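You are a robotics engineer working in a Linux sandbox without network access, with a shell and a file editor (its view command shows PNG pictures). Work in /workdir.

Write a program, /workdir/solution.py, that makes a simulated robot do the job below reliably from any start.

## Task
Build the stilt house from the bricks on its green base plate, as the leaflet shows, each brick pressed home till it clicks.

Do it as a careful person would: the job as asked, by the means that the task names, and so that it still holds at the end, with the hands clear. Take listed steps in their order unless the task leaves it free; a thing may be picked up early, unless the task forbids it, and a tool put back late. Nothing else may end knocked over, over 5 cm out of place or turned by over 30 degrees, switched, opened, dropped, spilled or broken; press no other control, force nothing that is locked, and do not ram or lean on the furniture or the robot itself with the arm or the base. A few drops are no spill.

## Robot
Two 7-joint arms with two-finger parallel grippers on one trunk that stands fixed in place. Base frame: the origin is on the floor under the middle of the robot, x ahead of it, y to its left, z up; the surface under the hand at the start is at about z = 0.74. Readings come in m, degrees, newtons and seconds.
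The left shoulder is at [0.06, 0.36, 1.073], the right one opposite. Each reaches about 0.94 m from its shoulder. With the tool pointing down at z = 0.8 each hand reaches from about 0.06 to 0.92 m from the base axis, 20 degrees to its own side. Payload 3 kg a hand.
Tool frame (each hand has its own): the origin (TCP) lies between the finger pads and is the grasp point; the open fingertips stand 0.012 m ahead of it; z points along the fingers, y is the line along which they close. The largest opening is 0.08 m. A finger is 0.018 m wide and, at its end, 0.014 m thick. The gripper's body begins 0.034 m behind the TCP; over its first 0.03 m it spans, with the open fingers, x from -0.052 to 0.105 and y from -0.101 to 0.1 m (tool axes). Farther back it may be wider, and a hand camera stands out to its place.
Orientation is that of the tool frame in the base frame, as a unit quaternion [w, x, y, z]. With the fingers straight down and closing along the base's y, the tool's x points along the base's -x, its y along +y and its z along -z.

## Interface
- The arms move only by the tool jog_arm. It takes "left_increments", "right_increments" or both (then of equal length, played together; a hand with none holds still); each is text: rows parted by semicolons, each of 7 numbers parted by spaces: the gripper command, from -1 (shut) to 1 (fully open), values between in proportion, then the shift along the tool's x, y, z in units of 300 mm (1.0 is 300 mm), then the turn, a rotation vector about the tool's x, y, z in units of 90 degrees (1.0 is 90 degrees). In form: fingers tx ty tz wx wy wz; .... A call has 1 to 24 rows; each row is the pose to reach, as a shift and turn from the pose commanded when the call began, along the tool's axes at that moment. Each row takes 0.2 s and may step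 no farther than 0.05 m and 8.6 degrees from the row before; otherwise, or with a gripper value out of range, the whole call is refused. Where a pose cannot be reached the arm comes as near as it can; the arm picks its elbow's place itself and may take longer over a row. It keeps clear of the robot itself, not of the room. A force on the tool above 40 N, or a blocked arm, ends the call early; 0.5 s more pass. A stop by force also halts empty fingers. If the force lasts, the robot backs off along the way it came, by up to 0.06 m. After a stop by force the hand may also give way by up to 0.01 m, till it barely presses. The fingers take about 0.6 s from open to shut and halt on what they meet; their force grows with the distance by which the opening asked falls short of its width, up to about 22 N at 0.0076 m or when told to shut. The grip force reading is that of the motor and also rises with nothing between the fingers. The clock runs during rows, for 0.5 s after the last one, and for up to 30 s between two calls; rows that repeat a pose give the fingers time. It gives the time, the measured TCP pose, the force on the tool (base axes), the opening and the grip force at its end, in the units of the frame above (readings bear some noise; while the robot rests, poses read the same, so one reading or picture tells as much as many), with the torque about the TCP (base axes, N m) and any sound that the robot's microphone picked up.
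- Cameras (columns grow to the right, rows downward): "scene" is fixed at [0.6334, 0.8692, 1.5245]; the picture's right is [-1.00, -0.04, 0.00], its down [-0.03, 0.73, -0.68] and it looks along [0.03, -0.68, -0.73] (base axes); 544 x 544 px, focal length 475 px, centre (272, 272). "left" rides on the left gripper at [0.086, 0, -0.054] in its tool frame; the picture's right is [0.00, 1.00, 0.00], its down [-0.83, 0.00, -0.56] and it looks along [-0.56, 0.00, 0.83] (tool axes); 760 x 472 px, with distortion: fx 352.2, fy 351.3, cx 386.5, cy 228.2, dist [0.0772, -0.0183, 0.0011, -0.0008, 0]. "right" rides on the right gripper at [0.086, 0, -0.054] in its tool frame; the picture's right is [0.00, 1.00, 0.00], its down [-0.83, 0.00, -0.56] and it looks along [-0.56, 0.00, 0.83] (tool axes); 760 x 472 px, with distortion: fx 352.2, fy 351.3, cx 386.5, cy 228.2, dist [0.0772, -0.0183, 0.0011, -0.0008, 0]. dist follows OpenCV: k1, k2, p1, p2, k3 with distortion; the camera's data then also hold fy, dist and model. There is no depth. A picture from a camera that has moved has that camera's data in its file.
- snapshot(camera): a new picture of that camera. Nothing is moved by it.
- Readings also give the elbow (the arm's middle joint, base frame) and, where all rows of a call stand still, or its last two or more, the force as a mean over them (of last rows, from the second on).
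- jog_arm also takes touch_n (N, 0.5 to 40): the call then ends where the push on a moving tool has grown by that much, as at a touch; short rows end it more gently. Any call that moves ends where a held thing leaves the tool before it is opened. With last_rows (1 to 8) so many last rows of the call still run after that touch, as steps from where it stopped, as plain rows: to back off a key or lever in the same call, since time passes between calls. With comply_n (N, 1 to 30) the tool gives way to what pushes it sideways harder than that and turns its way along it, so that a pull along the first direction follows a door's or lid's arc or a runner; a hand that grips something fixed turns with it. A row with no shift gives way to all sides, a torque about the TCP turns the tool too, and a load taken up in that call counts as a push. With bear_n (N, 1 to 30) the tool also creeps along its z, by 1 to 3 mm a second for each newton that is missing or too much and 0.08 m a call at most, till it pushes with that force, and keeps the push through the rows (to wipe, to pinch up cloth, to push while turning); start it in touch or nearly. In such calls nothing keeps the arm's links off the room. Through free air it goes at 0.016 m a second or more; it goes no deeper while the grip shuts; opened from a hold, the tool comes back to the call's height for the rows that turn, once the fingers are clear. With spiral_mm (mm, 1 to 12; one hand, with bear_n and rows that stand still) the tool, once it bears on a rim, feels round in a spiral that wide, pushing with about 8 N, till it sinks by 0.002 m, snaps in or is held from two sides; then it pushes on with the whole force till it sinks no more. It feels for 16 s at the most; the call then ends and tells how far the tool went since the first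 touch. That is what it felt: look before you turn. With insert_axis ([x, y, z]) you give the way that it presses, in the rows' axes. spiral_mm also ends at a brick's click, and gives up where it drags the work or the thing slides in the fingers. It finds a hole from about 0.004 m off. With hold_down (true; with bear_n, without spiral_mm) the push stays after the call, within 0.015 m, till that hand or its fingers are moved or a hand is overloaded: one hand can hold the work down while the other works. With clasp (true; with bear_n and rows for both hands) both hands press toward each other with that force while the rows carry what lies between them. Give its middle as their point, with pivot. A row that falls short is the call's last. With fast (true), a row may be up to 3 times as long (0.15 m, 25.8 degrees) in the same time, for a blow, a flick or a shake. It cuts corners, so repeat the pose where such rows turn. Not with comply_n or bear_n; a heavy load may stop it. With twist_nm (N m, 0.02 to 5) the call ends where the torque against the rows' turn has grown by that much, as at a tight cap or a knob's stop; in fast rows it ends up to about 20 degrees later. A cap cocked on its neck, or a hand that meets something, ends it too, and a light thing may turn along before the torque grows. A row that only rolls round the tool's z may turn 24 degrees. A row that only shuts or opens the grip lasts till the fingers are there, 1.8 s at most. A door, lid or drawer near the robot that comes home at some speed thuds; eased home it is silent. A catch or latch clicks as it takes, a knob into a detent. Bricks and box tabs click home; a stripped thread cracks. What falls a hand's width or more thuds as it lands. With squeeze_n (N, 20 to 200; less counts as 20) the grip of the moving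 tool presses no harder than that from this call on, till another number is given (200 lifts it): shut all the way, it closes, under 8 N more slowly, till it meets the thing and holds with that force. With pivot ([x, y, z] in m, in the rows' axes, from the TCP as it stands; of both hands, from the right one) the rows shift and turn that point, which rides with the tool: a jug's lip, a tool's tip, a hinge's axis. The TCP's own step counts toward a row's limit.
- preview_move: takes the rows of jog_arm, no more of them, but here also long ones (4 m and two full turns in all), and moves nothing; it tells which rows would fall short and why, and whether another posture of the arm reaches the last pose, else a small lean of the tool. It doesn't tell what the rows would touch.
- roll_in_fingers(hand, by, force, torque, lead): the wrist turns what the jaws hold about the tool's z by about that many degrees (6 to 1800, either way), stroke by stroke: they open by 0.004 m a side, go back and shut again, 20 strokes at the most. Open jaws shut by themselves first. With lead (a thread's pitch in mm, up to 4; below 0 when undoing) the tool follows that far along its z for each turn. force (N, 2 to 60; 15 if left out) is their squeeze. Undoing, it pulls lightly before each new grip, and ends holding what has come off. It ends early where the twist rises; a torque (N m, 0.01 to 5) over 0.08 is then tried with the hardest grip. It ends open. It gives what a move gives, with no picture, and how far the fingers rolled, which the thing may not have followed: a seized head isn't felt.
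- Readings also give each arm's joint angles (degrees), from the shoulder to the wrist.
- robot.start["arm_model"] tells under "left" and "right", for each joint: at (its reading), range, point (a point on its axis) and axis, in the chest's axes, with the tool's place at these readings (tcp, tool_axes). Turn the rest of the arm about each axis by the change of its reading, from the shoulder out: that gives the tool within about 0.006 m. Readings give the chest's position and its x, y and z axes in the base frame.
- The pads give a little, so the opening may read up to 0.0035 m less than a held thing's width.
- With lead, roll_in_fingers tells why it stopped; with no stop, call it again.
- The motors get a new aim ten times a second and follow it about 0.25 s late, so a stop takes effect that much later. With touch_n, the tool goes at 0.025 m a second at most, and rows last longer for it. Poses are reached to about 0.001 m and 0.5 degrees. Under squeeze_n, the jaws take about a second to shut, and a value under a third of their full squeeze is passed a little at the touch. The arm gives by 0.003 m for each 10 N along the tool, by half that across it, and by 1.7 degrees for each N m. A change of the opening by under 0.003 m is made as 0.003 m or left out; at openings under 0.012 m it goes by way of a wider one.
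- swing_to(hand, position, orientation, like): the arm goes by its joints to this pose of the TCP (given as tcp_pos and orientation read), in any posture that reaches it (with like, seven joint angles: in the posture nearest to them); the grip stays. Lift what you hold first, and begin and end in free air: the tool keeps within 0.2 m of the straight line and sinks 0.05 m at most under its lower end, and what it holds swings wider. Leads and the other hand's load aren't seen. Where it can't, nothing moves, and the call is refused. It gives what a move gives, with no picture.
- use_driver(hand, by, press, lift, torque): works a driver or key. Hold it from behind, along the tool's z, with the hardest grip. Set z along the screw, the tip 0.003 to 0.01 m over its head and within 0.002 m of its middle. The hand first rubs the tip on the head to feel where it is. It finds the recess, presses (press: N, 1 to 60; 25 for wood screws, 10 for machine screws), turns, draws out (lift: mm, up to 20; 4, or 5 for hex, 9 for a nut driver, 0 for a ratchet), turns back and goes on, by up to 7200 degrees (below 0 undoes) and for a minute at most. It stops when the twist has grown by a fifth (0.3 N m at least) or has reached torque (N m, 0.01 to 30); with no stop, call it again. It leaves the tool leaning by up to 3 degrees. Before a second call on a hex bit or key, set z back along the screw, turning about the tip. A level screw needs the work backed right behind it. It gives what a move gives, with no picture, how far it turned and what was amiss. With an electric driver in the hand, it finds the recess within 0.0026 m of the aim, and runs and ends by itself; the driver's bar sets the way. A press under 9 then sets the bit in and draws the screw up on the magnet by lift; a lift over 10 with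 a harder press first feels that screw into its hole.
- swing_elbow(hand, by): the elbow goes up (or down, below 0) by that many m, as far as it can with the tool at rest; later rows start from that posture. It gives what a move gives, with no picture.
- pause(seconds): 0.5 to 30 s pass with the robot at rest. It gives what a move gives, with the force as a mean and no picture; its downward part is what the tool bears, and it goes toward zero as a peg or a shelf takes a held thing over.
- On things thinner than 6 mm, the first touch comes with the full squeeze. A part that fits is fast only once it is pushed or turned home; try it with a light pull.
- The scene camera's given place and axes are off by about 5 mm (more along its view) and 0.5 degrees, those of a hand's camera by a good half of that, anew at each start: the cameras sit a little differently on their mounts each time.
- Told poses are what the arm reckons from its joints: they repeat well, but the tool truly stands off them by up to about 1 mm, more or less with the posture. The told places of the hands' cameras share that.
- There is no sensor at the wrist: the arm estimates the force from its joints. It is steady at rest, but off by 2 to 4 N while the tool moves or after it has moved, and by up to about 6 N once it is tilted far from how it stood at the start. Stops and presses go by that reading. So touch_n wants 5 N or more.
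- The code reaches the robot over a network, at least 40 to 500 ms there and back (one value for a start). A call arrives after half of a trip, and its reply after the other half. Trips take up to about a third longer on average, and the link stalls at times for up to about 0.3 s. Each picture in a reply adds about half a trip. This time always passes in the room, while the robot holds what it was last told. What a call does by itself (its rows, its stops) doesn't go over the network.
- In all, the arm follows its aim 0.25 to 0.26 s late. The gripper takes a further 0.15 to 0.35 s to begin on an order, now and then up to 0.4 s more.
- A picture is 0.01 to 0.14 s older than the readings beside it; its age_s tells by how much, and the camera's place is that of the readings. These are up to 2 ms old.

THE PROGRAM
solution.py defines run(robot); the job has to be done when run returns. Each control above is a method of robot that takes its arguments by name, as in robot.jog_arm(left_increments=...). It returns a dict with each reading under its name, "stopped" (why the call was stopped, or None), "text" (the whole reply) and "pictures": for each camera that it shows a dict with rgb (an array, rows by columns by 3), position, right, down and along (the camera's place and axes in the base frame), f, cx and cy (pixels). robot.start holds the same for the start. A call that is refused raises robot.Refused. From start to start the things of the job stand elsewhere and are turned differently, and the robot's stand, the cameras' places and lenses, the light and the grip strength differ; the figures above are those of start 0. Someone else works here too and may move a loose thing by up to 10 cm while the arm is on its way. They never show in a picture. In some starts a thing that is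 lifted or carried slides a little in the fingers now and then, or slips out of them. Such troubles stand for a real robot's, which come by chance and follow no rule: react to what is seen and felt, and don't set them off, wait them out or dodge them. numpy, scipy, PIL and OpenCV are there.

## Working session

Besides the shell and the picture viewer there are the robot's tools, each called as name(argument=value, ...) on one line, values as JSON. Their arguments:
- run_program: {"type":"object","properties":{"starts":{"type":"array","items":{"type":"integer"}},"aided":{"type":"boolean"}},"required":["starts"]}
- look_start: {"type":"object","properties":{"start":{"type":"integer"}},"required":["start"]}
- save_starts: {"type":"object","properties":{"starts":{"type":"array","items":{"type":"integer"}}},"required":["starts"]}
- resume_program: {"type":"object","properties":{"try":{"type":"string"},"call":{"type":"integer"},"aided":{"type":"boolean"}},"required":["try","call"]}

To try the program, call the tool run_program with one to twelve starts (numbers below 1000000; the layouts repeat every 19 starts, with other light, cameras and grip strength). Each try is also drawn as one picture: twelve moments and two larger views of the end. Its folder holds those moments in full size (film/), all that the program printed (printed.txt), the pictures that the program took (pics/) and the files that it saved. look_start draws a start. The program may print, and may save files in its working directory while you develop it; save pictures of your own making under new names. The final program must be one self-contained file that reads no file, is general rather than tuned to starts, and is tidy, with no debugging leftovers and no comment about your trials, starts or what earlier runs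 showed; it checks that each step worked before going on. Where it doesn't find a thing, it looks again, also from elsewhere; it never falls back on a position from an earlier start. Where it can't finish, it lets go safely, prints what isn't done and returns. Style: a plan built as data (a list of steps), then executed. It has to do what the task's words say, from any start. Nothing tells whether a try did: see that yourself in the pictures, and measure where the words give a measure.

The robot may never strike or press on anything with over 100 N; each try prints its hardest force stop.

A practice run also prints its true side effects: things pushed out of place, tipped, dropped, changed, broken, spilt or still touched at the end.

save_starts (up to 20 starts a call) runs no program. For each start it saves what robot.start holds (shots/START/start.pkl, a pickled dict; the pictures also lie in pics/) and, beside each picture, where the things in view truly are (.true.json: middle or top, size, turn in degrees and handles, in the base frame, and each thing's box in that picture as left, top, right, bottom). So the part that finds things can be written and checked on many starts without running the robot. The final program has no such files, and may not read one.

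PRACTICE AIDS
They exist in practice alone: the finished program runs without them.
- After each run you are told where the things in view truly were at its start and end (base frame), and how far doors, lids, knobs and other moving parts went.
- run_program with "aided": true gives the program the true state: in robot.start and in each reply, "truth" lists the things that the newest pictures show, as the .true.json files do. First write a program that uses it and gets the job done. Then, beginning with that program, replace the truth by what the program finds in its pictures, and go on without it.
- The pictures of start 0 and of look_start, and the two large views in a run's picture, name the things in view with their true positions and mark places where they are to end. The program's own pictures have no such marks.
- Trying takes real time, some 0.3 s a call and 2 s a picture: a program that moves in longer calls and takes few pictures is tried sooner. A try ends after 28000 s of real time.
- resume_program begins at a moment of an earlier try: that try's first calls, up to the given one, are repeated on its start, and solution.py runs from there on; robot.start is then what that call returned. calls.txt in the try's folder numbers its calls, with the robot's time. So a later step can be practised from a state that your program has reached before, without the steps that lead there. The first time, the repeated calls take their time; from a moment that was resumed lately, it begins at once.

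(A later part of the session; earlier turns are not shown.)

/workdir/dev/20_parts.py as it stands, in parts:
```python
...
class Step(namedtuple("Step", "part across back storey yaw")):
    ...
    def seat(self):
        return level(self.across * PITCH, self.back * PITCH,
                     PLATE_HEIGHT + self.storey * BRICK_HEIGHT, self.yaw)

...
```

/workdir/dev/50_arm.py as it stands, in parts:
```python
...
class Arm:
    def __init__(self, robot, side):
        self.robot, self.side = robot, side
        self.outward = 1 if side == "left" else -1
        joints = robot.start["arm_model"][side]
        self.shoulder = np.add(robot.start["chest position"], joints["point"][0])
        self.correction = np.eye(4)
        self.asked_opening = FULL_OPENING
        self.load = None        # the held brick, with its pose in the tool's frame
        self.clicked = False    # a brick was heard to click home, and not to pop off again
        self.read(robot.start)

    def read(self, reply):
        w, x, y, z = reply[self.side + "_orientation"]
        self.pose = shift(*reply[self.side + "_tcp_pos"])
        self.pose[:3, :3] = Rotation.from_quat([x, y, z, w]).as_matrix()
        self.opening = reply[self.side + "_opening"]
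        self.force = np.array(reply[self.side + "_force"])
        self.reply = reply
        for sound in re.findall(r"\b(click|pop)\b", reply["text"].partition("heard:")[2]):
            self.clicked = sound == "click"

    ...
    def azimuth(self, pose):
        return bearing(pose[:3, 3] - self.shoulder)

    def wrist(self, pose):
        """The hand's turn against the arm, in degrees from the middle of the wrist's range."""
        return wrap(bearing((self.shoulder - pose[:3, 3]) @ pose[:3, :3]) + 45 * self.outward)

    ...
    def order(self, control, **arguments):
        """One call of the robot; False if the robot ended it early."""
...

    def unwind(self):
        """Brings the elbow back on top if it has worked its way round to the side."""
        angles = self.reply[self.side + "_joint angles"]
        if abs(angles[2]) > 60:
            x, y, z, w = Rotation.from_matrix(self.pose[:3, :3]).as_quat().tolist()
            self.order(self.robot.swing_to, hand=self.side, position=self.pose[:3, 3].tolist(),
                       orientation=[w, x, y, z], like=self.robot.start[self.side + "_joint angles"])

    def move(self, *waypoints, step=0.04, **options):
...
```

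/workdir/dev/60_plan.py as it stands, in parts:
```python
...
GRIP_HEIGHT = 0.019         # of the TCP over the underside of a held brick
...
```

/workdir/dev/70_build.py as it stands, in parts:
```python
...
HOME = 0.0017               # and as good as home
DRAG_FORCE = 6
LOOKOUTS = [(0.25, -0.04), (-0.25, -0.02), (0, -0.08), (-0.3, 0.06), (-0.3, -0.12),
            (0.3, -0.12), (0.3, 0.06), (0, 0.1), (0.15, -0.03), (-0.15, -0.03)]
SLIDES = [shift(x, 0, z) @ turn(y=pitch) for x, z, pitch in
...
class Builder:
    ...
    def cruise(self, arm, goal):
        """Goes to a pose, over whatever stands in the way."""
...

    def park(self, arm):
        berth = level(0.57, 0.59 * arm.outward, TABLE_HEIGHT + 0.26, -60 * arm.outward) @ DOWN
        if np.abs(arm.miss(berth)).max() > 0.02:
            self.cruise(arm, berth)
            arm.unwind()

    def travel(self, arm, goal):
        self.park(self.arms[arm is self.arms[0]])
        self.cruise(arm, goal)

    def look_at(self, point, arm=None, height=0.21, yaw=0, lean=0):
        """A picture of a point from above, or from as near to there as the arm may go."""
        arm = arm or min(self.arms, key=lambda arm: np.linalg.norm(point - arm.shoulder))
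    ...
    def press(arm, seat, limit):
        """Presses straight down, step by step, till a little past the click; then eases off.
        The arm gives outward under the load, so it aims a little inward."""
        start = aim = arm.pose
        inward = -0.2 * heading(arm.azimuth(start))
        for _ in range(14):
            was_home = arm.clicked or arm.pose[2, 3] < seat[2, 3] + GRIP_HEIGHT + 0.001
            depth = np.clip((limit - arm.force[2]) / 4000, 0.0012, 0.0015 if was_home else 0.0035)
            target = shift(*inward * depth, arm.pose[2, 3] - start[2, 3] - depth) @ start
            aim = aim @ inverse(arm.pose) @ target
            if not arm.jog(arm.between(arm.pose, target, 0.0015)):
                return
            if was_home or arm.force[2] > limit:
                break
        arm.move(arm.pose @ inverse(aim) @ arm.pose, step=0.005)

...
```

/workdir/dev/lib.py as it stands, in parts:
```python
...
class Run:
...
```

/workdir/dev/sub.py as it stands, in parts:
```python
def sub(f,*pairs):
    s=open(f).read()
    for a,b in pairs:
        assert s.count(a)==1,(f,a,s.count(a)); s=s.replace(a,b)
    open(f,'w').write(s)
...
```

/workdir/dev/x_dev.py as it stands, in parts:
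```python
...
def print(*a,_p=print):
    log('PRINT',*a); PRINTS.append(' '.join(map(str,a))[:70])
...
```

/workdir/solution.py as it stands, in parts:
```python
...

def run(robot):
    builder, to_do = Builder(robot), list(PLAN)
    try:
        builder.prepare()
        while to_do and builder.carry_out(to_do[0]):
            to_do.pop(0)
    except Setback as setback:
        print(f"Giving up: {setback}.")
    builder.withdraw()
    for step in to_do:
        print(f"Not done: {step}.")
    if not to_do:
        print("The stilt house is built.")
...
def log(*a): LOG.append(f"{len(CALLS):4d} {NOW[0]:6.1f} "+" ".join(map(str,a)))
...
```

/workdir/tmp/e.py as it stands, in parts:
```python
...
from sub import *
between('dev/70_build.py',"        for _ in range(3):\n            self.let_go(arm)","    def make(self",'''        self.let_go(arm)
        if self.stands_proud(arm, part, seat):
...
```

```bash
cd /workdir && cat > dev/calls.py <<'E'
exec(open('/workdir/dev/lib.py').read())
R=Run(sys.argv[1])
for a,b in zip(sys.argv[2::2],sys.argv[3::2]):
  for i in range(int(a),int(b)+1):
    n,kw,r=R.calls[i-1]
    h=r['text'].partition('heard:')[2].split('\n')[0]
    if n!='jog_arm':
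        if h or n=='snapshot': print(i,n,h)
        continue
    s='left' if 'left_increments' in kw else 'right'
    print(i,r['time_s'],s[0],kw[s+'_increments'].count(';')+1,*[f'{k}={v}' for k,v in kw.items() if 'incr' not in k],r[s+'_tcp_pos'],'F',r[s+'_force'],'T',r[s+'_wrist_torque'],'op',r[s+'_opening'],np.round(r[s+'_joint angles']).astype(int) if os.environ.get('J') else '',(r['stopped'] or '')[:70],h)
  print()
E
python3 dev/calls.py 018_start41 112 124; python3 dev/calls.py 018_start48 94 106; python3 - <<'E'
exec(open('/workdir/dev/lib.py').read())
for n in ('40','48'):
    R=Run('018_start'+n)
    print([(i,r['text'].partition('heard:')[2].split('\n')[0]) for i,(n,kw,r) in enumerate(R.calls,1) if 'heard:' in r['text']])
E
grep -h "press \|MOVE attach" runs/018_start40/log.txt | cut -c1-150; grep -h "press \|MOVE attach" runs/018_start48/log.txt | cut -c1-150 | head -16
```

```text
112 226.0 l 3 touch_n=9 [0.7225, 0.1419, 0.7732] F [-1.6, 0.5, 2.6] T [-0.18, -0.07, 0.12] op 0.0303   
114 snapshot 
115 229.0 l 3 [0.7222, 0.1421, 0.7727] F [-1.5, 0.9, 7.5] T [-0.13, -0.1, 0.14] op 0.0301   
116 230.4 l 3 [0.722, 0.1422, 0.7699] F [-1.9, 1.4, 11.5] T [-0.1, -0.19, 0.18] op 0.0301   
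117 231.5 l 2 [0.722, 0.1422, 0.7699] F [-3.2, 1.7, 14.1] T [-0.12, -0.18, 0.18] op 0.0301   
118 232.6 l 2 [0.7215, 0.1426, 0.77] F [-0.8, 0.6, 5.1] T [-0.07, -0.34, 0.18] op 0.0301   
119 pause  click
120 snapshot 
121 236.0 l 3 [0.7215, 0.1426, 0.769] F [-2.0, 1.9, 3.0] T [-0.13, -0.18, 0.18] op 0.0451   
122 236.9 l 1 [0.721, 0.1426, 0.7986] F [-0.3, 1.1, 1.3] T [-0.08, -0.03, -0.15] op 0.0451   
124 snapshot 

95 snapshot 
96 191.4 r 3 [0.7715, -0.084, 0.7804] F [-0.9, 0.2, 7.5] T [-0.18, 0.06, 0.11] op 0.0304   
97 192.6 r 3 [0.7715, -0.0839, 0.7781] F [2.2, 0.4, 7.8] T [-0.04, 0.01, 0.02] op 0.0304   
98 193.5 r 2 [0.7715, -0.0839, 0.7779] F [1.1, -0.1, 9.9] T [-0.03, 0.01, 0.04] op 0.0304   
99 194.5 r 2 [0.7715, -0.0839, 0.7779] F [-0.7, -0.8, 3.4] T [-0.07, 0.01, -0.08] op 0.0304   
101 snapshot 
102 197.8 r 3 [0.7715, -0.0838, 0.7778] F [0.4, 0.0, -1.0] T [-0.09, 0.0, -0.1] op 0.0452   
103 198.7 r 1 [0.7707, -0.084, 0.8055] F [0.8, 0.8, -1.0] T [-0.01, 0.27, -0.15] op 0.0452   
105 snapshot 
106 205.2 r 22 [0.5717, -0.5904, 1.0013] F [-0.3, 1.3, -2.3] T [-0.1, 0.17, -0.14] op 0.0452   

[(66, ' click'), (90, ' click'), (154, ' click'), (285, ' click, click'), (315, ' click'), (316, ' click'), (381, ' click'), (408, ' click'), (519, ' click'), (579, ' click'), (603, ' click'), (642, ' click, click'), (665, ' click'), (692, ' click')]
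[(72, ' click'), (127, ' click'), (160, ' click'), (188, ' click'), (189, ' click'), (242, ' click'), (268, ' click'), (333, ' click'), (360, ' click'), (381, ' click'), (424, ' click'), (454, ' click'), (495, ' click'), (537, ' click'), (563, ' click'), (589, ' click'), (617, ' click')]
  47  100.2 MOVE attach right brr4 (0.7130,-0.3265,0.7512 y-11.5 l0.1) -> (0.7642,-0.0036,0.7588 y-0.2 l0.1) tilt 0 wrist [31, 18] slack [145, 13]
  68  138.2   press True 5/-0.3 9/-0.8 12*/-3.3 14/-3.3 4/-3.3 end 18.2 drift [ 0.1   0.31  3.3  -0.16 -0.   -0.08]
  72  141.8 MOVE attach right brr4 (0.6421,-0.3566,0.7526 y-15.1 l0.0) -> (0.7647,-0.0675,0.7593 y-0.1 l0.1) tilt 0 wrist [-60, -68] slack [216, 39]
  92  169.9   press True 7/-0.4 12/-0.6 14*/-3.5 16/-3.5 4/-3.6 end 17.6 drift [ 0.09  0.11  3.6  -0.   -0.23 -0.11]
  96  173.3 MOVE attach left brr4 (0.8009,0.3214,0.7521 y76.4 l0.0) -> (0.7004,-0.0027,0.7594 y89.6 l0.1) tilt 0 wrist [-146, -106] slack [59, 65]
 119  210.1   press False 7/-0.3 10/-2.6 10/-2.7 4/-2.7 end 19.3 drift [ 0.49  0.2   2.7  -0.   -0.11 -0.  ]
 135  232.3 MOVE attach left brr4 (0.7553,0.0903,0.7521 y-11.9 l0.0) -> (0.7007,-0.0676,0.7589 y-0.4 l0.0) tilt 0 wrist [54, 78] slack [55, 31]
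 156  259.9   press True 6/-0.3 11/-0.8 12*/-3.4 15/-3.4 2/-3.4 end 17.8 drift [1.   0.58 3.4  0.   0.23 0.  ]
 160  263.6 MOVE attach right orb12 (0.6648,-0.2597,0.7509 y75.8 l0.1) -> (0.7642,-0.0360,0.7786 y89.4 l0.1) tilt 0 wrist [21, 20] slack [186, 29]
 186  302.1   press False 7/-0.2 10/-0.4 16/-0.6 18/-3.0 22/-3.0 4/-3.0 end 18.8 drift [-1.07 -0.08  3.01  0.24 -0.08 -0.57]
 267  473.9 MOVE attach left orb12 (0.7989,0.1374,0.7521 y78.7 l0.1) -> (0.7005,-0.0347,0.7775 y89.8 l0.2) tilt 0 wrist [-40, -14] slack [29, 51]
 287  502.9   press True 9/-0.3 14/-0.6 18/-1.5 19*/-4.1 20/-4.1 5/-4.1 end 18.4 drift [-0.03  0.31  4.1  -0.16 -0.16 -0.24]
 291  506.5 MOVE attach right yeb12 (0.5858,-0.3082,0.7527 y78.2 l0.1) -> (0.7325,-0.0029,0.7975 y179.8 l0.2) tilt 0 wrist [28, 107] slack [269, 45]
 317  545.8   press True 9/-0.3 13/-0.4 19/-0.6 18*/-3.3 20*/-3.4 2/-3.5 end 19.7 drift [-0.02  0.11  3.5   0.12  0.11 -0.11]
 357  624.9 MOVE attach right yeb12 (0.6764,0.1070,0.7521 y78.1 l0.0) -> (0.7335,-0.0660,0.7974 y-0.2 l0.2) tilt 0 wrist [-4, -69] slack [28, 71]
 383  663.7   press True 6/-0.3 12/-0.5 17/-0.7 20*/-3.7 23/-3.8 4/-3.8 end 18.6 drift [ 0.02  0.22  3.8   0.   -0.23  0.34]
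 387  667.4 MOVE attach right res2 (0.7339,-0.2614,0.7524 y73.0 l0.0) -> (0.7338,-0.0024,0.8169 y89.3 l0.1) tilt 0 wrist [20, 16] slack [119, 44]
 410  697.2   press True 6/-0.2 12/-0.8 12*/-3.2 16/-3.2 3/-3.2 end 18.8 drift [ 0.48  0.32  3.2  -0.08 -0.24  0.  ]
 414  700.8 MOVE attach right res2 (0.6847,-0.1681,0.7511 y-103.1 l0.1) -> (0.7329,-0.0674,0.8170 y-90.7 l0.2) tilt 0 wrist [15, 21] slack [146, 73]
 466  757.5   press False 9/0.1 16/0.0 19/0.1 22/-0.2 29/-0.2 32/-0.2 31/-0.2 36/-0.2 4/0.1 end 22.6 drift [-0.2  -0.6  -0.1  -0.16  0.   -0.16]
 482  772.1   press False 6/-0.4 8/-2.8 12/-3.3 5/-3.3 end 18.4 drift [ 0.02 -0.1   3.3  -0.08  0.08  0.  ]
 499  800.5 MOVE attach right whb12 (0.6764,0.1070,0.7521 y78.1 l0.0) -> (0.7647,-0.0352,0.8170 y89.2 l0.1) tilt 0 wrist [-4, 19] slack [28, 31]
 521  835.9   press True 8/-0.3 13/-0.5 17/-0.8 21/-1.0 19*/-3.8 22/-3.9 4/-3.9 end 18.6 drift [ 0.1  -0.2   3.9  -0.   -0.16  0.16]
 525  839.4 MOVE attach left whb12 (0.7204,0.2451,0.7533 y79.0 l0.0) -> (0.7014,-0.0341,0.8168 y89.2 l0.2) tilt 0 wrist [-46, -14] slack [130, 54]
 551  877.8   press False 8/-0.3 14/-0.4 17/-0.5 21/-1.2 22/-3.3 24/-3.3 4/-3.4 end 19.8 drift [-0.1   0.21  3.4  -0.16 -0.16  0.  ]
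 557  882.7 MOVE attach right res3 (0.8196,-0.1908,0.7521 y78.1 l0.0) -> (0.7654,-0.0115,0.8361 y89.5 l0.2) tilt 0 wrist [21, 18] slack [23, 21]
 581  920.4   press True 7/-0.3 11/-0.5 17/-0.9 18*/-3.6 18/-3.6 2/-3.6 end 18.3 drift [0.2  0.2  3.6  0.16 0.16 0.  ]
 585  924.0 MOVE attach right res3 (0.7486,-0.1881,0.7526 y-99.8 l0.0) -> (0.7652,-0.0596,0.8364 y-90.9 l0.1) tilt 0 wrist [21, 21] slack [91, 41]
 605  949.7   press True 8/-0.2 14/-0.4 17/-0.5 14*/-3.4 18/-3.4 3/-3.4 end 19.0 drift [ 0.19  0.18  3.4  -0.   -0.16 -0.  ]
 620  980.0 MOVE attach left res3 (0.7239,0.3194,0.7513 y-99.9 l0.0) -> (0.7022,-0.0101,0.8360 y89.2 l0.2) tilt 0 wrist [129, -16] slack [134, 67]
 644 1018.3   press True 9/-0.4 13/-0.7 17/-1.0 20*/-3.6 21/-3.7 5/-3.7 end 19.7 drift [ 0.2  -0.17  3.7  -0.24 -0.4   0.  ]
 648 1022.2 MOVE attach left res3 (0.7909,0.3233,0.7527 y-101.5 l0.1) -> (0.7012,-0.0588,0.8355 y-90.5 l0.2) tilt 0 wrist [-54, -12] slack [69, 41]
 667 1048.9   press True 7/-0.2 13/-0.5 16/-1.0 18*/-3.7 21/-3.7 3/-3.7 end 17.9 drift [ 0.08 -0.43  3.7   0.08 -0.08  0.08]
 671 1052.5 MOVE attach left brb12 (0.6106,-0.1819,0.7527 y76.2 l0.0) -> (0.7326,-0.0347,0.8552 y179.6 l0.3) tilt 0 wrist [-14, 75] slack [28, 27]
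 694 1082.3   press True 6/-0.3 12/-0.4 17/-0.3 21/-0.8 24/-0.9 24*/-3.4 23/-3.5 2/-3.5 end 18.5 drift [ 0.19 -0.13  3.5   0.11 -0.23 -0.  ]
  55  124.5 MOVE attach right brr4 (0.7195,-0.3317,0.7514 y80.4 l0.0) -> (0.7647,-0.0199,0.7584 y95.8 l0.1) tilt 0 wrist [-57, -65] slack [139, 20]
  74  161.7   press True 8/-0.3 12/-1.0 13*/-3.4 16/-3.4 4/-3.4 end 18.4 drift [ 0.58 -0.63  3.4  -0.34 -0.02  0.34]
  78  165.1 MOVE attach right brr4 (0.6493,-0.3662,0.7522 y77.3 l0.1) -> (0.7713,-0.0842,0.7588 y95.6 l0.2) tilt 0 wrist [33, 29] slack [210, 39]
  99  194.5   press False 8/-0.4 8/-2.7 10/-2.9 3/-2.9 end 19.2 drift [-0.1   0.    2.9   0.32  0.01  0.  ]
 105  199.8 MOVE attach left brr4 (0.7803,0.3190,0.7515 y-11.5 l0.1) -> (0.7019,-0.0270,0.7587 y5.5 l0.1) tilt 0 wrist [37, 82] slack [79, 52]
 128  236.3   press True 6/-0.4 7/-2.3 8*/-3.2 1/-3.2 end 18.1 drift [-0.18  0.02  3.2  -0.48  0.44 -0.  ]
 143  261.8 MOVE attach left brr4 (0.7549,0.0700,0.7521 y35.5 l0.0) -> (0.7073,-0.0906,0.7587 y5.1 l0.2) tilt 0 wrist [13, -5] slack [48, 13]
 162  287.3   press True 6/-0.4 11/-0.8 12*/-3.6 14/-3.6 2/-3.7 end 18.0 drift [-0.2   0.08  3.7  -0.08  0.08  0.08]
 166  291.4 MOVE attach right orb12 (0.6677,-0.2670,0.7524 y78.2 l0.2) -> (0.7682,-0.0522,0.7781 y95.0 l0.2) tilt 0 wrist [24, 27] slack [184, 32]
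 190  328.4   press True 9/-0.2 15/-0.5 19/-1.4 19*/-3.8 22*/-4.0 6/-4.0 end 18.8 drift [-0.07 -0.53  4.    0.08 -0.08 -0.16]
 220  390.8 MOVE attach left orb12 (0.7885,0.1184,0.7520 y81.4 l0.2) -> (0.7059,-0.0583,0.7771 y95.0 l0.1) tilt 0 wrist [-35, -7] slack [34, 34]
 244  428.7   press True 8/-0.2 12/-0.4 18/-0.4 17*/-3.1 20/-3.3 3/-3.3 end 19.1 drift [-0.54  0.45  3.3   0.08 -0.08 -0.  ]
 248  431.9 MOVE attach right yeb12 (0.5912,-0.3203,0.7522 y80.6 l0.1) -> (0.7352,-0.0242,0.7973 y-175.0 l0.1) tilt 0 wrist [31, 114] slack [265, 52]
 270  467.0   press True 6/-0.3 11/-0.4 17/-0.8 18*/-3.5 20/-3.6 2/-3.6 end 18.7 drift [ 0.07  0.51  3.6  -0.11 -0.01  0.11]
 308  545.4 MOVE attach right yeb12 (0.6751,0.0833,0.7521 y80.5 l0.0) -> (0.7422,-0.0888,0.7969 y5.1 l0.1) tilt 0 wrist [0, -62] slack [43, 72]
 334  585.5   press True 8/-0.2 11/-0.4 17/-0.9 20/-3.2 20*/-3.4 4/-3.4 end 19.1 drift [-0.49  0.27  3.4   0.11  0.12 -0.23]
```

```bash
cd /workdir && cat > tmp/x_sw.py <<'E'
def run(robot):
    arm=Arm(robot,'left'); arm.asked_opening=arm.opening
    J=lambda:arm.reply['left_joint angles']
    print(J(), arm.reply['left_elbow'])
    def sw(like):
        x, y, z, w = Rotation.from_matrix(arm.pose[:3, :3]).as_quat().tolist()
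        arm.order(robot.swing_to, hand='left', position=arm.pose[:3, 3].tolist(), orientation=[w, x, y, z], like=like)
        print('swing',like,J(),arm.reply['left_elbow'],arm.reply['time_s'],arm.reply['stopped'])
    a=J(); sw([a[0]+a[2],0,0,a[3],0,a[5],a[6]])
    sw([17.6, -2.9, 4.8, 126.2, 0.4, 56.7, 22.3])
    sw([-24,6,0,121,0,52,-84])
    sw([17.6, -2.9, 4.8, 126.2, 0.4, 56.7, 22.3])
    for _ in range(2):
        arm.order(robot.swing_elbow,hand='left',by=0.3); print('elbow',J(),arm.reply['left_elbow'],arm.reply['time_s'],arm.reply['stopped'],arm.pose[:3,3])
    print(arm.wrist(arm.pose), arm.azimuth(arm.pose))
E
cat dev/10_geom.py dev/20_parts.py dev/30_vision.py dev/50_arm.py > solution.py
python3 - <<'E'
import pickle
s=pickle.load(open('/workdir/runs/018_start21/log.pkl','rb'))[0]
src=open('/workdir/tmp/x_sw.py').read().replace("def run(robot):\n","def run(robot):\n    robot.start.setdefault('arm_model',%r)\n"%s['arm_model'])
open('/workdir/solution.py','a').write(src)
E
tail -20 solution.py | cut -c1-150
```

```text
        self.asked_opening = min(opening, FULL_OPENING)
        self.jog([self.pose] * 3)


def run(robot):
    robot.start.setdefault('arm_model',{'left': {'at': [17.6, -2.87, 4.84, 126.22, 0.44, 56.68, 22.34], 'range': [[-164.0, 164.0], [-99.0, 99.0], [-16
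    arm=Arm(robot,'left'); arm.asked_opening=arm.opening
    J=lambda:arm.reply['left_joint angles']
    print(J(), arm.reply['left_elbow'])
    def sw(like):
        x, y, z, w = Rotation.from_matrix(arm.pose[:3, :3]).as_quat().tolist()
        arm.order(robot.swing_to, hand='left', position=arm.pose[:3, 3].tolist(), orientation=[w, x, y, z], like=like)
        print('swing',like,J(),arm.reply['left_elbow'],arm.reply['time_s'],arm.reply['stopped'])
    a=J(); sw([a[0]+a[2],0,0,a[3],0,a[5],a[6]])
    sw([17.6, -2.9, 4.8, 126.2, 0.4, 56.7, 22.3])
    sw([-24,6,0,121,0,52,-84])
    sw([17.6, -2.9, 4.8, 126.2, 0.4, 56.7, 22.3])
    for _ in range(2):
        arm.order(robot.swing_elbow,hand='left',by=0.3); print('elbow',J(),arm.reply['left_elbow'],arm.reply['time_s'],arm.reply['stopped'],arm.pose[:
    print(arm.wrist(arm.pose), arm.azimuth(arm.pose))
```

resume_program(try="018_start21", call=251, aided=true)

```text
start 21: the program ran to its end; ended at 468 s after 6 calls; force stops 0; side effects: none; picture: runs/019_start21/film.png
truly, at the start (base frame, m): green base plate middle [0.778, -0.035, 0.758], turned -102.0 degrees; brown round brick middle [0.642, -0.357, 0.764], turned 75.0 degrees; brown round brick middle [0.869, 0.311, 0.764], turned -105.0 degrees; brown round brick middle [0.801, 0.321, 0.764], turned -103.0 degrees; brown round brick middle [0.713, -0.325, 0.764], turned -101.0 degrees; orange two-by-six brick middle [0.894, 0.138, 0.764], turned 79.0 degrees; orange two-by-six brick middle [0.665, -0.259, 0.764], turned -104.0 degrees; yellow two-by-six brick middle [0.92, 0.261, 0.764], turned -102.0 degrees; yellow two-by-six brick middle [0.586, -0.309, 0.764], turned 78.0 degrees; red two-by-two sloped brick middle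 [0.734, -0.262, 0.764], turned 73.0 degrees; red two-by-two sloped brick middle [0.685, -0.167, 0.764], turned -103.0 degrees; white two-by-six brick middle [0.841, 0.212, 0.764], turned -101.0 degrees; white two-by-six brick middle [0.711, 0.229, 0.764], turned -104.0 degrees; red two-by-three sloped brick middle [0.782, 0.254, 0.764], turned -101.0 degrees; red two-by-three sloped brick middle [0.765, 0.17, 0.764], turned 80.0 degrees; red two-by-three sloped brick middle [0.732, 0.329, 0.764], turned -100.0 degrees
truly, at the end (base frame, m): green base plate middle [0.729, -0.039, 0.758], turned -94.0 degrees; brown round brick middle [0.758, -0.073, 0.771], turned 86.0 degrees; brown round brick middle [0.695, -0.068, 0.771], turned -94.0 degrees; brown round brick middle [0.699, -0.004, 0.771], turned -94.0 degrees; brown round brick middle [0.763, -0.009, 0.771], turned -94.0 degrees; orange two-by-six brick middle [0.697, -0.036, 0.79], turned 86.0 degrees; orange two-by-six brick middle [0.761, -0.041, 0.79], turned -94.0 degrees; yellow two-by-six brick middle [0.92, 0.261, 0.764], turned -102.0 degrees; yellow two-by-six brick middle [0.586, -0.309, 0.764], turned 78.0 degrees; red two-by-two sloped brick middle [0.734, -0.262, 0.764], turned 73.0 degrees; red two-by-two sloped brick middle [0.685, -0.167, 0.764], turned -103.0 degrees; white two-by-six brick middle [0.788, 0.3, 0.764], turned -101.0 degrees; white two-by-six brick middle [0.711, 0.229, 0.764], turned -104.0 degrees; red two-by-three sloped brick middle [0.698, 0.142, 0.764], turned -102.0 degrees; red two-by-three sloped brick middle [0.765, 0.17, 0.764], turned 80.0 degrees; red two-by-three sloped brick middle [0.732, 0.329, 0.764], turned -100.0 degrees
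[36.4, 14.1, -62.8, 120.9, 15.3, 53.5, -95.1] [0.1948, 0.352, 1.3699]
swing [-26.4, 0, 0, 120.9, 0, 53.5, -95.1] [-15.8, 6.7, -8.6, 121.3, 1.4, 52.1, -85.2] [0.1699, 0.4039, 1.377] 453.4 None
swing [17.6, -2.9, 4.8, 126.2, 0.4, 56.7, 22.3] [81.4, -70.6, -82.3, 115.6, -69.3, 88.0, -42.0] [0.0971, 0.663, 1.188] 457.2 None
swing [-24, 6, 0, 121, 0, 52, -84] [-22.2, 6.6, -2.0, 121.3, 0.5, 51.9, -84.6] [0.1689, 0.4081, 1.377] 461.0 None
swing [17.6, -2.9, 4.8, 126.2, 0.4, 56.7, 22.3] [81.7, -70.5, -82.4, 115.4, -69.2, 88.2, -41.8] [0.0979, 0.6629, 1.1888] 464.9 None
elbow [104.5, -10.8, -127.1, 121.1, -10.7, 52.6, -76.4] [0.151, 0.4481, 1.3741] 467.2 None [0.572  0.5892 1.0001]
elbow [104.4, -10.9, -127.0, 121.1, -10.8, 52.6, -76.3] [0.151, 0.4491, 1.374] 468.2 None [0.5718 0.5893 0.9997]
-38.87211133268016 24.110823873917
```

```bash
cd /workdir && cat dev/sub.py && rm -rf dev_bak3 && cp -r dev dev_bak3 && python3 - <<'E'
exec(open('dev/sub.py').read())
sub('dev/50_arm.py','''    def unwind(self):
        """Brings the elbow back on top if it has worked its way round to the side."""
        angles = self.reply[self.side + "_joint angles"]
        if abs(angles[2]) > 60:
            x, y, z, w = Rotation.from_matrix(self.pose[:3, :3]).as_quat().tolist()
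            self.order(self.robot.swing_to, hand=self.side, position=self.pose[:3, 3].tolist(),
                       orientation=[w, x, y, z], like=self.robot.start[self.side + "_joint angles"])
''','''    def take_posture(self, angles):
        """Brings the joints as near to these angles as they go with the hand where it is."""
        x, y, z, w = Rotation.from_matrix(self.pose[:3, :3]).as_quat().tolist()
        self.order(self.robot.swing_to, hand=self.side, position=self.pose[:3, 3].tolist(),
                   orientation=[w, x, y, z], like=angles)
''')
sub('dev/50_arm.py','''        self.force = np.array(reply[self.side + "_force"])
''','''        self.force = np.array(reply[self.side + "_force"])
        self.twist = abs(reply[self.side + "_joint angles"][2])     # of the upper arm
''')
sub('dev/70_build.py','''            self.cruise(arm, berth)
            arm.unwind()

    def travel(self, arm, goal):
        self.park(self.arms[arm is self.arms[0]])
''','''            self.cruise(arm, berth)
        if arm.twist > 35:
            arm.take_posture(PARKED_POSTURE)

    def travel(self, arm, goal):
        self.park(self.arms[arm is self.arms[0]])
        if arm.twist > 70:
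            self.park(arm)
''')
sub('dev/70_build.py','''    def park(self, arm):
''','''    def park(self, arm):
        """Takes an arm out of the way, and its elbow back on top if it has strayed to the side."""
''')
sub('dev/70_build.py','''DRAG_FORCE = 6
''','''DRAG_FORCE = 6
PARKED_POSTURE = [-24, 6, 0, 121, 0, 52, -84]
''')
sub('dev/70_build.py','''            was_home = arm.clicked or arm.pose[2, 3] < seat[2, 3] + GRIP_HEIGHT + 0.001
            depth = np.clip((limit - arm.force[2]) / 4000, 0.0012, 0.0015 if was_home else 0.0035)
''','''            had_clicked, height = arm.clicked, arm.pose[2, 3] - seat[2, 3] - GRIP_HEIGHT
            longest = 0.0015 if had_clicked or height < 0.001 else 0.0035
            depth = np.clip((limit - arm.force[2]) / 4000, 0.0012, longest)
''')
sub('dev/70_build.py','''            if was_home or arm.force[2] > limit:
''','''            if had_clicked or arm.force[2] > limit or height < -0.003:
''')
sub('dev/70_build.py','for _ in range(14):','for _ in range(18):')
E
grep -n "def stands_proud" -A28 dev/70_build.py
```

```text
def sub(f,*pairs):
    s=open(f).read()
    for a,b in pairs:
        assert s.count(a)==1,(f,a,s.count(a)); s=s.replace(a,b)
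    open(f,'w').write(s)
def between(f,a,b,new):
    s=open(f).read(); assert s.count(a)==1,(a,s.count(a)); i=s.index(a); j=s.index(b,i+1) if b else len(s)
    open(f,'w').write(s[:i]+new+s[j:])
285:    def stands_proud(self, arm, part, seat):
286-        """Whether a brick that was just let go is seen to stand over its seat."""
287-        try:
288-            return self.sight(arm, Thing(part, inverse(arm.pose) @ self.scene.house.pose @ seat), seat)[1] > HOME
289-        except Setback:
290-            return False
291-
292-    def attach(self, arm, seat):
293-        """Presses the held brick home, lets go, and presses again if it doesn't look home."""
294-        house, part = self.scene.house, arm.load.part
295-        hold = inverse(arm.load.pose)
296-        self.set_on(arm, seat)
297-        self.let_go(arm)
298-        if self.stands_proud(arm, part, seat):
299-            heard, arm.clicked = arm.clicked, False
300-            arm.go(shift(z=0.004) @ house.pose @ seat @ hold, touch_n=9)
301-            arm.grip(0)
302-            self.press(arm, house.pose @ seat, limit=35)
303-            self.let_go(arm)
304-            if not (heard or arm.clicked) and self.stands_proud(arm, part, seat):
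305-                raise Setback(f"the {part.name} doesn't click home")
306-        house.parts.append((part, seat))
307-
308-    def make(self, move):
309-        if move.action == "drag":
310-            return self.drag(move)
311-        seat = inverse(self.scene.house.pose) @ move.goal
312-        self.take(move)
313-        if move.action == "attach":Traceback (most recent call last):
  File "<stdin>", line 2, in <module>
  File "<string>", line 3, in sub
ValueError: too many values to unpack (expected 2)
```

```bash
cd /workdir && cat dev/20_parts.py dev/45_scene.py
```

```text
# ---------------------------------------------------------------- the kit

PITCH = 0.016
PLAY = 0.0003
BRICK_HEIGHT = 0.0192
PLATE_HEIGHT = 0.0064
LIP_HEIGHT = 0.0069
STUD_HEIGHT = 0.0042
STUD_RADIUS = 0.0047
HOLE_RADIUS = 0.00285
WALL = 0.0032


class Solid:
    """A convex body, perhaps with hollow studs on top."""

    def __init__(self, corners, studs=()):
        self.corners = self.extremes = np.asarray(corners, float)
        self.studs = np.reshape(studs, (-1, 3))
        self.hull = ConvexHull(self.corners)
        self.faces = np.unique(self.hull.equations.round(7), axis=0)

    def holds(self, points):
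        return (points @ self.faces[:, :3].T + self.faces[:, 3] < 0).all(1)

    def hides(self, eye, points, slack=2e-4):
        """Which of the points it hides from the eye (all in its own frame)."""
        rays = eye - points
        height = points @ self.faces[:, :3].T + self.faces[:, 3] + slack
        climb = rays @ self.faces[:, :3].T
        cross = -height / np.where(np.abs(climb) < 1e-12, 1e-12, climb)
        enter = np.where(climb < 0, cross, 0).max(1).clip(0)
        leave = np.where(climb >= 0, cross, 1).min(1).clip(None, 1)
        hidden = enter < leave
        if len(self.studs) and eye[2] > self.studs[0, 2]:
            top = self.studs[0, 2]
            low = np.flatnonzero(~hidden & (points[:, 2] < top - slack))
            for z in np.linspace(top - STUD_HEIGHT, top, 3):
                along = ((z - points[low, 2]) / rays[low, 2]).clip(0)
                at = points[low, :2] + rays[low, :2] * along[:, None]
                near = ((at[:, None] - self.studs[:, :2]) ** 2).sum(2).min(1)
                hidden[low] |= near < (STUD_RADIUS + slack) ** 2
        return hidden


class Part(Solid):
    """A kind of brick.  Its origin is the middle of its underside; a slope falls along x."""

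    def __init__(self, name, colour, length, width=2, form="block", height=BRICK_HEIGHT):
        self.name, self.colour, self.form, self.height = name, colour, form, height
        self.half = np.array([length, width]) * PITCH / 2 - PLAY
        self.symmetry = 360 if form == "slope" else 90 if length == width else 180
        x, y = self.half
        columns = (np.arange(length) - (length - 1) / 2) * PITCH
        rows = (np.arange(width) - (width - 1) / 2) * PITCH
        if form == "round":
            angles = np.linspace(0, 2 * np.pi, 40, endpoint=False)
            corners = [(x * np.cos(a), x * np.sin(a), z) for a in angles for z in (0, height)]
        elif form == "slope":
            side = [(-x, 0), (x, 0), (x, LIP_HEIGHT), (PITCH - x, height), (-x, height)]
            corners = [(u, v, z) for u, z in side for v in (-y, y)]
            columns = columns[:1]
        else:
            corners = box((-x, x), (-y, y), (0, height))
        super().__init__(corners, box(columns, rows, [height + STUD_HEIGHT]))
        self.edge_samples = self.sample_edges()
        angles = np.linspace(0, 2 * np.pi, 12 if len(self.studs) > 4 else 24, endpoint=False)
        ring = np.c_[np.cos(angles), np.sin(angles), 0 * angles]
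        self.hubs, self.spokes = self.studs.repeat(len(ring), 0), np.tile(ring, (len(self.studs), 1))
        outer = np.r_[self.corners, (self.studs[:, None] + STUD_RADIUS * ring[::3]).reshape(-1, 3)]
        self.extremes = outer[ConvexHull(outer).vertices]
        self.middle = np.array([0, 0, height / 2])
        self.alone = [(self, np.eye(4))]
        self.bulk = self.filling(0.002, 0.008)

    def filling(self, depth, spacing):
        """Points all through the body, up to a depth under its faces."""
        x, y = self.half - depth
        points = lattice((-x, x), (-y, y), (depth, self.height - depth), spacing)
        return points[self.holds(points)]

    def likenesses(self, pose):
        """The poses in which it looks the same."""
        return [pose @ turn(z=yaw) for yaw in range(0, 360, self.symmetry)]

    def nearest_likeness(self, pose, other):
        return max(self.likenesses(pose), key=lambda like: like[:3, 0] @ other[:3, 0])

    def sample_edges(self, spacing=0.002):
        """Points along the edges, each with its tangent and the two faces that meet there."""
        samples = []
        for i, neighbours in enumerate(self.hull.neighbors):
            for j in neighbours[neighbours > i]:
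                one, other = self.hull.equations[[i, j], :3]
                if one @ other < 0.9999:
                    a, b = self.corners[np.intersect1d(*self.hull.simplices[[i, j]])]
                    length = np.linalg.norm(b - a)
                    count = max(1, int(length / spacing))
                    samples += [(a + (b - a) * (k + 0.5) / count, (b - a) / length, one, other)
                                for k in range(count)]
        return np.array(samples).transpose(1, 0, 2)

    def edges(self, eye):
        """The edge points that face the eye: points, tangents and which lie on a hole's rim."""
        points, tangents, one, other = self.edge_samples
        front = [((eye - points) * normal).sum(1) > 0 for normal in (one, other)]
        shown = (front[0] ^ front[1]) | (front[0] & ((one * other).sum(1) < 0.7))
        groups = [(points[shown], tangents[shown], False)]
        rise = (eye[2] - self.studs[0, 2]) / np.linalg.norm(eye)
        if rise > 0.3:      # the holes in the studs
            groups.append((self.hubs + HOLE_RADIUS * self.spokes, np.cross(UP, self.spokes), True))
        else:               # the ends of the studs
            end = self.spokes @ eye * np.sign(-rise) > 0.4 * np.linalg.norm(eye[:2])
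            groups.append(((self.hubs + STUD_RADIUS * self.spokes)[end], np.cross(UP, self.spokes[end]), False))
        if rise < -0.4:     # the hollow underside
            low = points[:, 2] < 1e-6
            out = (one + other)[low] + UP
            inner = points[low] - WALL * out
            within = (np.abs(inner[:, :2]) < self.half - 0.99 * WALL).all(1)
            groups.append((inner[within], np.cross(out[within], UP), True))
        points, tangents, rims = zip(*groups)
        return np.concatenate(points), np.concatenate(tangents), np.repeat(rims, list(map(len, points)))


class Thing:
    """A loose brick, or the plate with what is built on it."""

    def __init__(self, part, pose):
        self.part, self.pose, self.parts = part, pose, [(part, np.eye(4))]

    @property
    def middle(self):
        return apply(self.pose, self.part.middle)

    @property
    def foot(self):
        return apply(self.pose, self.part.extremes)[:, 2].min()

    @property
    def solids(self):
        return [(part, self.pose @ place) for part, place in self.parts]


def solids_of(things):
    return [solid for thing in things for solid in thing.solids]


def overlap(part, pose, solids, share=0.25):
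    return any(max(other.holds(apply(inverse(place) @ pose, part.bulk)).mean(),
                   part.holds(apply(inverse(pose) @ place, other.bulk)).mean()) > share
               for other, place in solids)


def resting(part, pose):
    """The pose, moved so that the part's middle is over the origin and its lowest point at z = 0."""
    return shift(*-apply(pose, part.middle)[:2], -apply(pose, part.extremes)[:, 2].min()) @ pose


def summit(part, pose):
    """The middle of what stands highest of a part."""
    points = apply(pose, np.r_[part.corners, part.studs])
    return points[points[:, 2] > points[:, 2].max() - 0.002].mean(0)


PLATE = Part("green base plate", "green", 10, 10, height=PLATE_HEIGHT)
STILT = Part("brown round brick", "brown", 2, form="round")
ORANGE = Part("orange two-by-six brick", "orange", 6)
YELLOW = Part("yellow two-by-six brick", "yellow", 6)
WHITE = Part("white two-by-six brick", "white", 6)
RIDGE = Part("brown two-by-six brick", "brown", 6)
SHORT_SLOPE = Part("red two-by-two sloped brick", "red", 2, form="slope")
LONG_SLOPE = Part("red two-by-three sloped brick", "red", 3, form="slope")
BRICKS = [STILT, ORANGE, YELLOW, WHITE, RIDGE, SHORT_SLOPE, LONG_SLOPE]


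# ---------------------------------------------------------------- the plan

class Step(namedtuple("Step", "part across back storey yaw")):
    """A brick's place in the house: studs from the plate's middle, storey and turn."""

    @property
    def seat(self):
        return level(self.across * PITCH, self.back * PITCH,
                     PLATE_HEIGHT + self.storey * BRICK_HEIGHT, self.yaw)

    def __str__(self):
        return f"{self.part.name} at ({self.across}, {self.back}) in storey {self.storey}"


PLAN = [
    Step(STILT, -2, 2, 0, 0), Step(STILT, 2, 2, 0, 0),
    Step(STILT, -2, -2, 0, 0), Step(STILT, 2, -2, 0, 0),
    Step(ORANGE, 0, 2, 1, 0), Step(ORANGE, 0, -2, 1, 0),
    Step(YELLOW, -2, 0, 2, 90), Step(YELLOW, 2, 0, 2, 90),
    Step(SHORT_SLOPE, -2, 0, 3, 180), Step(SHORT_SLOPE, 2, 0, 3, 0),
    Step(WHITE, 0, 2, 3, 0), Step(WHITE, 0, -2, 3, 0),
    Step(LONG_SLOPE, -1.5, 2, 4, 180), Step(LONG_SLOPE, 1.5, 2, 4, 0),
    Step(LONG_SLOPE, -1.5, -2, 4, 180), Step(LONG_SLOPE, 1.5, -2, 4, 0),
    Step(RIDGE, 0, 0, 5, 90),
]


class Setback(Exception):
    """Something didn't go as planned; the robot has to look and plan again."""


# ---------------------------------------------------------------- what is known of the table

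TABLE_HEIGHT = 0.74


def clarity(view, part, pose, others):
    """Over 0 where the view shows a brick well enough to find it, 1 where it must show."""
    ray = view.pose[:3, 3] - apply(pose, part.middle)
    distance = np.linalg.norm(ray)
    seen = view.sees(apply(pose, part.bulk), others).mean()
    least = 0.8 if lean_of(pose) < 4 else 0.35
    return min((ray[2] / distance - 0.5) / 0.1, (0.44 - distance) / 0.08,
               (seen - least) / (0.95 - least), 1)


class Scene:
    """The house, the loose bricks, and the stretch of ground that the kit was laid out on."""

    def __init__(self):
        self.house, self.loose, self.ground = None, [], TABLE_HEIGHT
        self.frame = self.corners = self.region = None
        self.surroundings = np.zeros(MAP_SHAPE, np.float32)

    def start_from(self, plate):
        """Takes the pose of the bare plate as the measure of all else."""
        self.ground = plate[2, 3]
        self.frame = levelled(plate, self.ground)
        self.house = Thing(PLATE, self.frame)
        self.set_area([[-0.45, -0.2], [0.45, 0.1]])

    def set_area(self, corners):
        """Takes a rectangle round the plate as free ground.  Other things stand beyond it:
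        low ones at its ends, the leaning leaflet behind it."""
        self.corners = np.array(corners)
        local = apply(inverse(self.frame), map_points(self.ground))[..., :2]
        beyond = np.maximum(self.corners[0] - local, local - self.corners[1])
        ends = (1.7 * (beyond[..., 0] - 0.052)).clip(0, 0.08)
        behind = (1.7 * (local[..., 1] - self.corners[1, 1] - 0.052)).clip(0)
        self.surroundings = np.float32(np.maximum(ends, behind))
        self.region = (beyond < 0.14).all(-1)

    def set_area_round_kit(self):
        points = np.concatenate([apply(inverse(self.frame) @ brick.pose, brick.part.corners)
                                 for brick in self.loose] + [PLATE.corners])[:, :2]
        self.set_area([points.min(0) - 0.008, points.max(0) + 0.008])

    def places(self):
        """Points all over the free ground."""
        inner = self.corners + np.array([[1], [-1]]) * PITCH
        return apply(self.frame, lattice(*inner.T, (0, 0), 0.014))

    def overhang(self, part, pose):
        local = apply(inverse(self.frame) @ pose, part.corners)[:, :2]
        return max((self.corners[0] - local).max(), (local - self.corners[1]).max(), 0)

    def stands_flat(self, pose):
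        return lean_of(pose) < 4 and abs(pose[2, 3] - self.ground) < 0.004

    def doubt(self, pose):
        """How far a thing may be from where it was seen, without having moved."""
        return 0.0055 if self.stands_flat(pose) else 0.014

    def over_plate(self, point):
        return np.abs(apply(inverse(self.house.pose), point)[:2]).max() < PLATE.half[0] + PITCH

    def find_plate(self, view):
        """The pose of the bare plate, from nothing but this picture."""
        stances = [stance for z in TABLE_HEIGHT + np.arange(-0.015, 0.04, 0.012)
                   for stance in upright(PLATE, z)]
        found = Finder(view, TABLE_HEIGHT).find(PLATE, stances, [0.01] * 3 + [1, 1, 5], support=0.5)
        for sighting in found:
            pose = view.fit(PLATE.alone, sighting.pose, ANYHOW, reaches=(3, 2, 2, 2)).pose
            return PLATE.nearest_likeness(pose, self.house.pose if self.house else turn(z=-90))
        return None

    def fit_house(self, view, near, others):
        def valid(pose):
            return rim_agrees(view, pose, others + [(part, pose @ seat) for part, seat in parts[1:]])

        parts = self.house.parts
        return view.fit_near(parts, levelled(near, self.ground), ON_THE_GROUND, others, valid)

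    def follow_house(self, view, held=()):
        """Brings the house's pose up to date; False if the picture doesn't show it."""
        others = solids_of(self.loose) + list(held)
        fit = self.fit_house(view, self.house.pose, others)
        if fit.support < 0.6:
            finder = Finder(view, self.ground, others, self.region)
            for patch in finder.patches(PLATE):
                for _, pose in finder.outlines(PLATE, patch, upright(PLATE, self.ground))[:3]:
                    for near in PLATE.likenesses(PLATE.nearest_likeness(pose, self.house.pose)):
                        other = self.fit_house(view, near, others)
                        if other.support > fit.support + 0.02:
                            fit = other
        if fit.support >= 0.6:
            self.house.pose = fit.pose
        return fit.support >= 0.6

    def track(self, view, brick, others):
        flat = self.stands_flat(brick.pose)
        near = levelled(brick.pose, self.ground) if flat else brick.pose
        fit = view.fit_near(brick.parts, near, ON_THE_GROUND if flat else ANYHOW, others)
        trust = 0.5 if self.surplus(brick.part) > 0 else 1.0
        return [Sighting(fit.support + trust, brick.part, fit.pose)] if fit.support > 0.68 else []

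    def update(self, view, fallen=False):
        """Brings all that the picture shows up to date; returns the loose bricks that it shows."""
        if view.sees(apply(self.house.pose, PLATE.bulk)).mean() > 0.8:
            self.follow_house(view)
        clear = {brick: clarity(view, brick.part, brick.pose, self.all_but(brick))
                 for brick in self.loose}
        unclear = self.house.solids + solids_of(brick for brick in clear if clear[brick] <= 0)
        finder = Finder(view, self.ground, unclear, self.region)
        sightings = [sighting for brick in clear if clear[brick] > 0
                     for sighting in self.track(view, brick, self.all_but(brick))]
        sightings += [sighting for part in BRICKS
                      for sighting in finder.find(part, upright(part, self.ground), ON_THE_GROUND)
                      if clarity(view, part, sighting.pose, unclear) > 0]
        seen = []
        for _, part, pose in sorted(sightings, key=lambda sighting: -sighting.merit):
            if not overlap(part, pose, self.house.solids + solids_of(seen)):
                seen.append(self.identify(part, pose))
        self.loose = seen + [brick for brick in clear if clear[brick] < 1
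                             and not overlap(brick.part, brick.pose, solids_of(seen))]
        for part in dict.fromkeys(self.missing() if fallen else []):
            self.add_fallen(view, part)
        return seen

    def add_fallen(self, view, part):
        known = self.all_but(None)
        sightings = Finder(view, self.ground, known, self.region).find_fallen(part, Terrain(self, 0))
        for _, _, pose in sorted(sightings, key=lambda sighting: -sighting.merit):
            if clarity(view, part, pose, []) > 0 and not overlap(part, pose, known):
                return self.loose.append(Thing(part, pose))

    def identify(self, part, pose):
        for brick in self.loose:
            if brick.part is part and gap(brick.pose, pose) < self.doubt(brick.pose):
                brick.pose = part.nearest_likeness(pose, brick.pose)
                return brick
        return Thing(part, pose)

    def all_but(self, thing):
        return solids_of(other for other in [self.house] + self.loose if other is not thing)

    def surplus(self, part):
        """How many more of a kind are known than the plan takes."""
        return (sum(known is part for known, _ in self.all_but(None))
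                - sum(step.part is part for step in PLAN))

    def missing(self):
        return [part for part in BRICKS for _ in range(-self.surplus(part))]


class Terrain:
    """Maps of how high things stand: the fixed ones, and all with the brick that is on top."""

    def __init__(self, scene, margin, without=None):
        self.bricks = [brick for brick in scene.loose if brick is not without]
        self.ground = min(scene.ground, without.foot) if without else scene.ground
        self.fixed = scene.surroundings + np.float32(self.ground)
        margin = int(np.ceil(margin / CELL))
        if scene.house not in (without, None):
            for part, pose in scene.house.solids:
                points = apply(pose, part.extremes)
                fill(self.fixed, cells(points), points[:, 2].max(), margin)
        self.heights, self.owners = self.fixed.copy(), np.zeros(MAP_SHAPE, np.uint8)
        shapes = [apply(brick.pose, brick.part.extremes) for brick in self.bricks]
        for index, points in sorted(enumerate(shapes), key=lambda entry: entry[1][:, 2].max()):
            fill(self.heights, cells(points), points[:, 2].max(), margin)
            fill(self.owners, cells(points), index, margin)

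    @staticmethod
    def under(points):
        columns, rows = cells(points).clip(0, np.subtract(MAP_SHAPE, 1)[::-1]).T
        return rows, columns

    def headroom(self, points):
        return (points[:, 2] - self.heights[self.under(points)]).min()

    def roomiest(self, places):
        """Some places that lie far from all that stands on the ground, and from each other."""
        room = cv2.distanceTransform(np.uint8(self.heights < self.ground + 0.002), cv2.DIST_L2, 5)
        chosen = []
        for place in places[np.argsort(-room[self.under(places)])]:
            if len(chosen) < 24 and all(np.linalg.norm(place - other) > 0.04 for other in chosen):
                chosen.append(place)
        return chosen

    def in_the_way(self, points, clearance=0.001):
        """The loose bricks that the points run into; None if they run into something fixed."""
        at, low = self.under(points), points[:, 2] - clearance
        if (low < self.fixed[at]).any():
            return None
        return [self.bricks[index] for index in np.unique(self.owners[at][low < self.heights[at]])]
```

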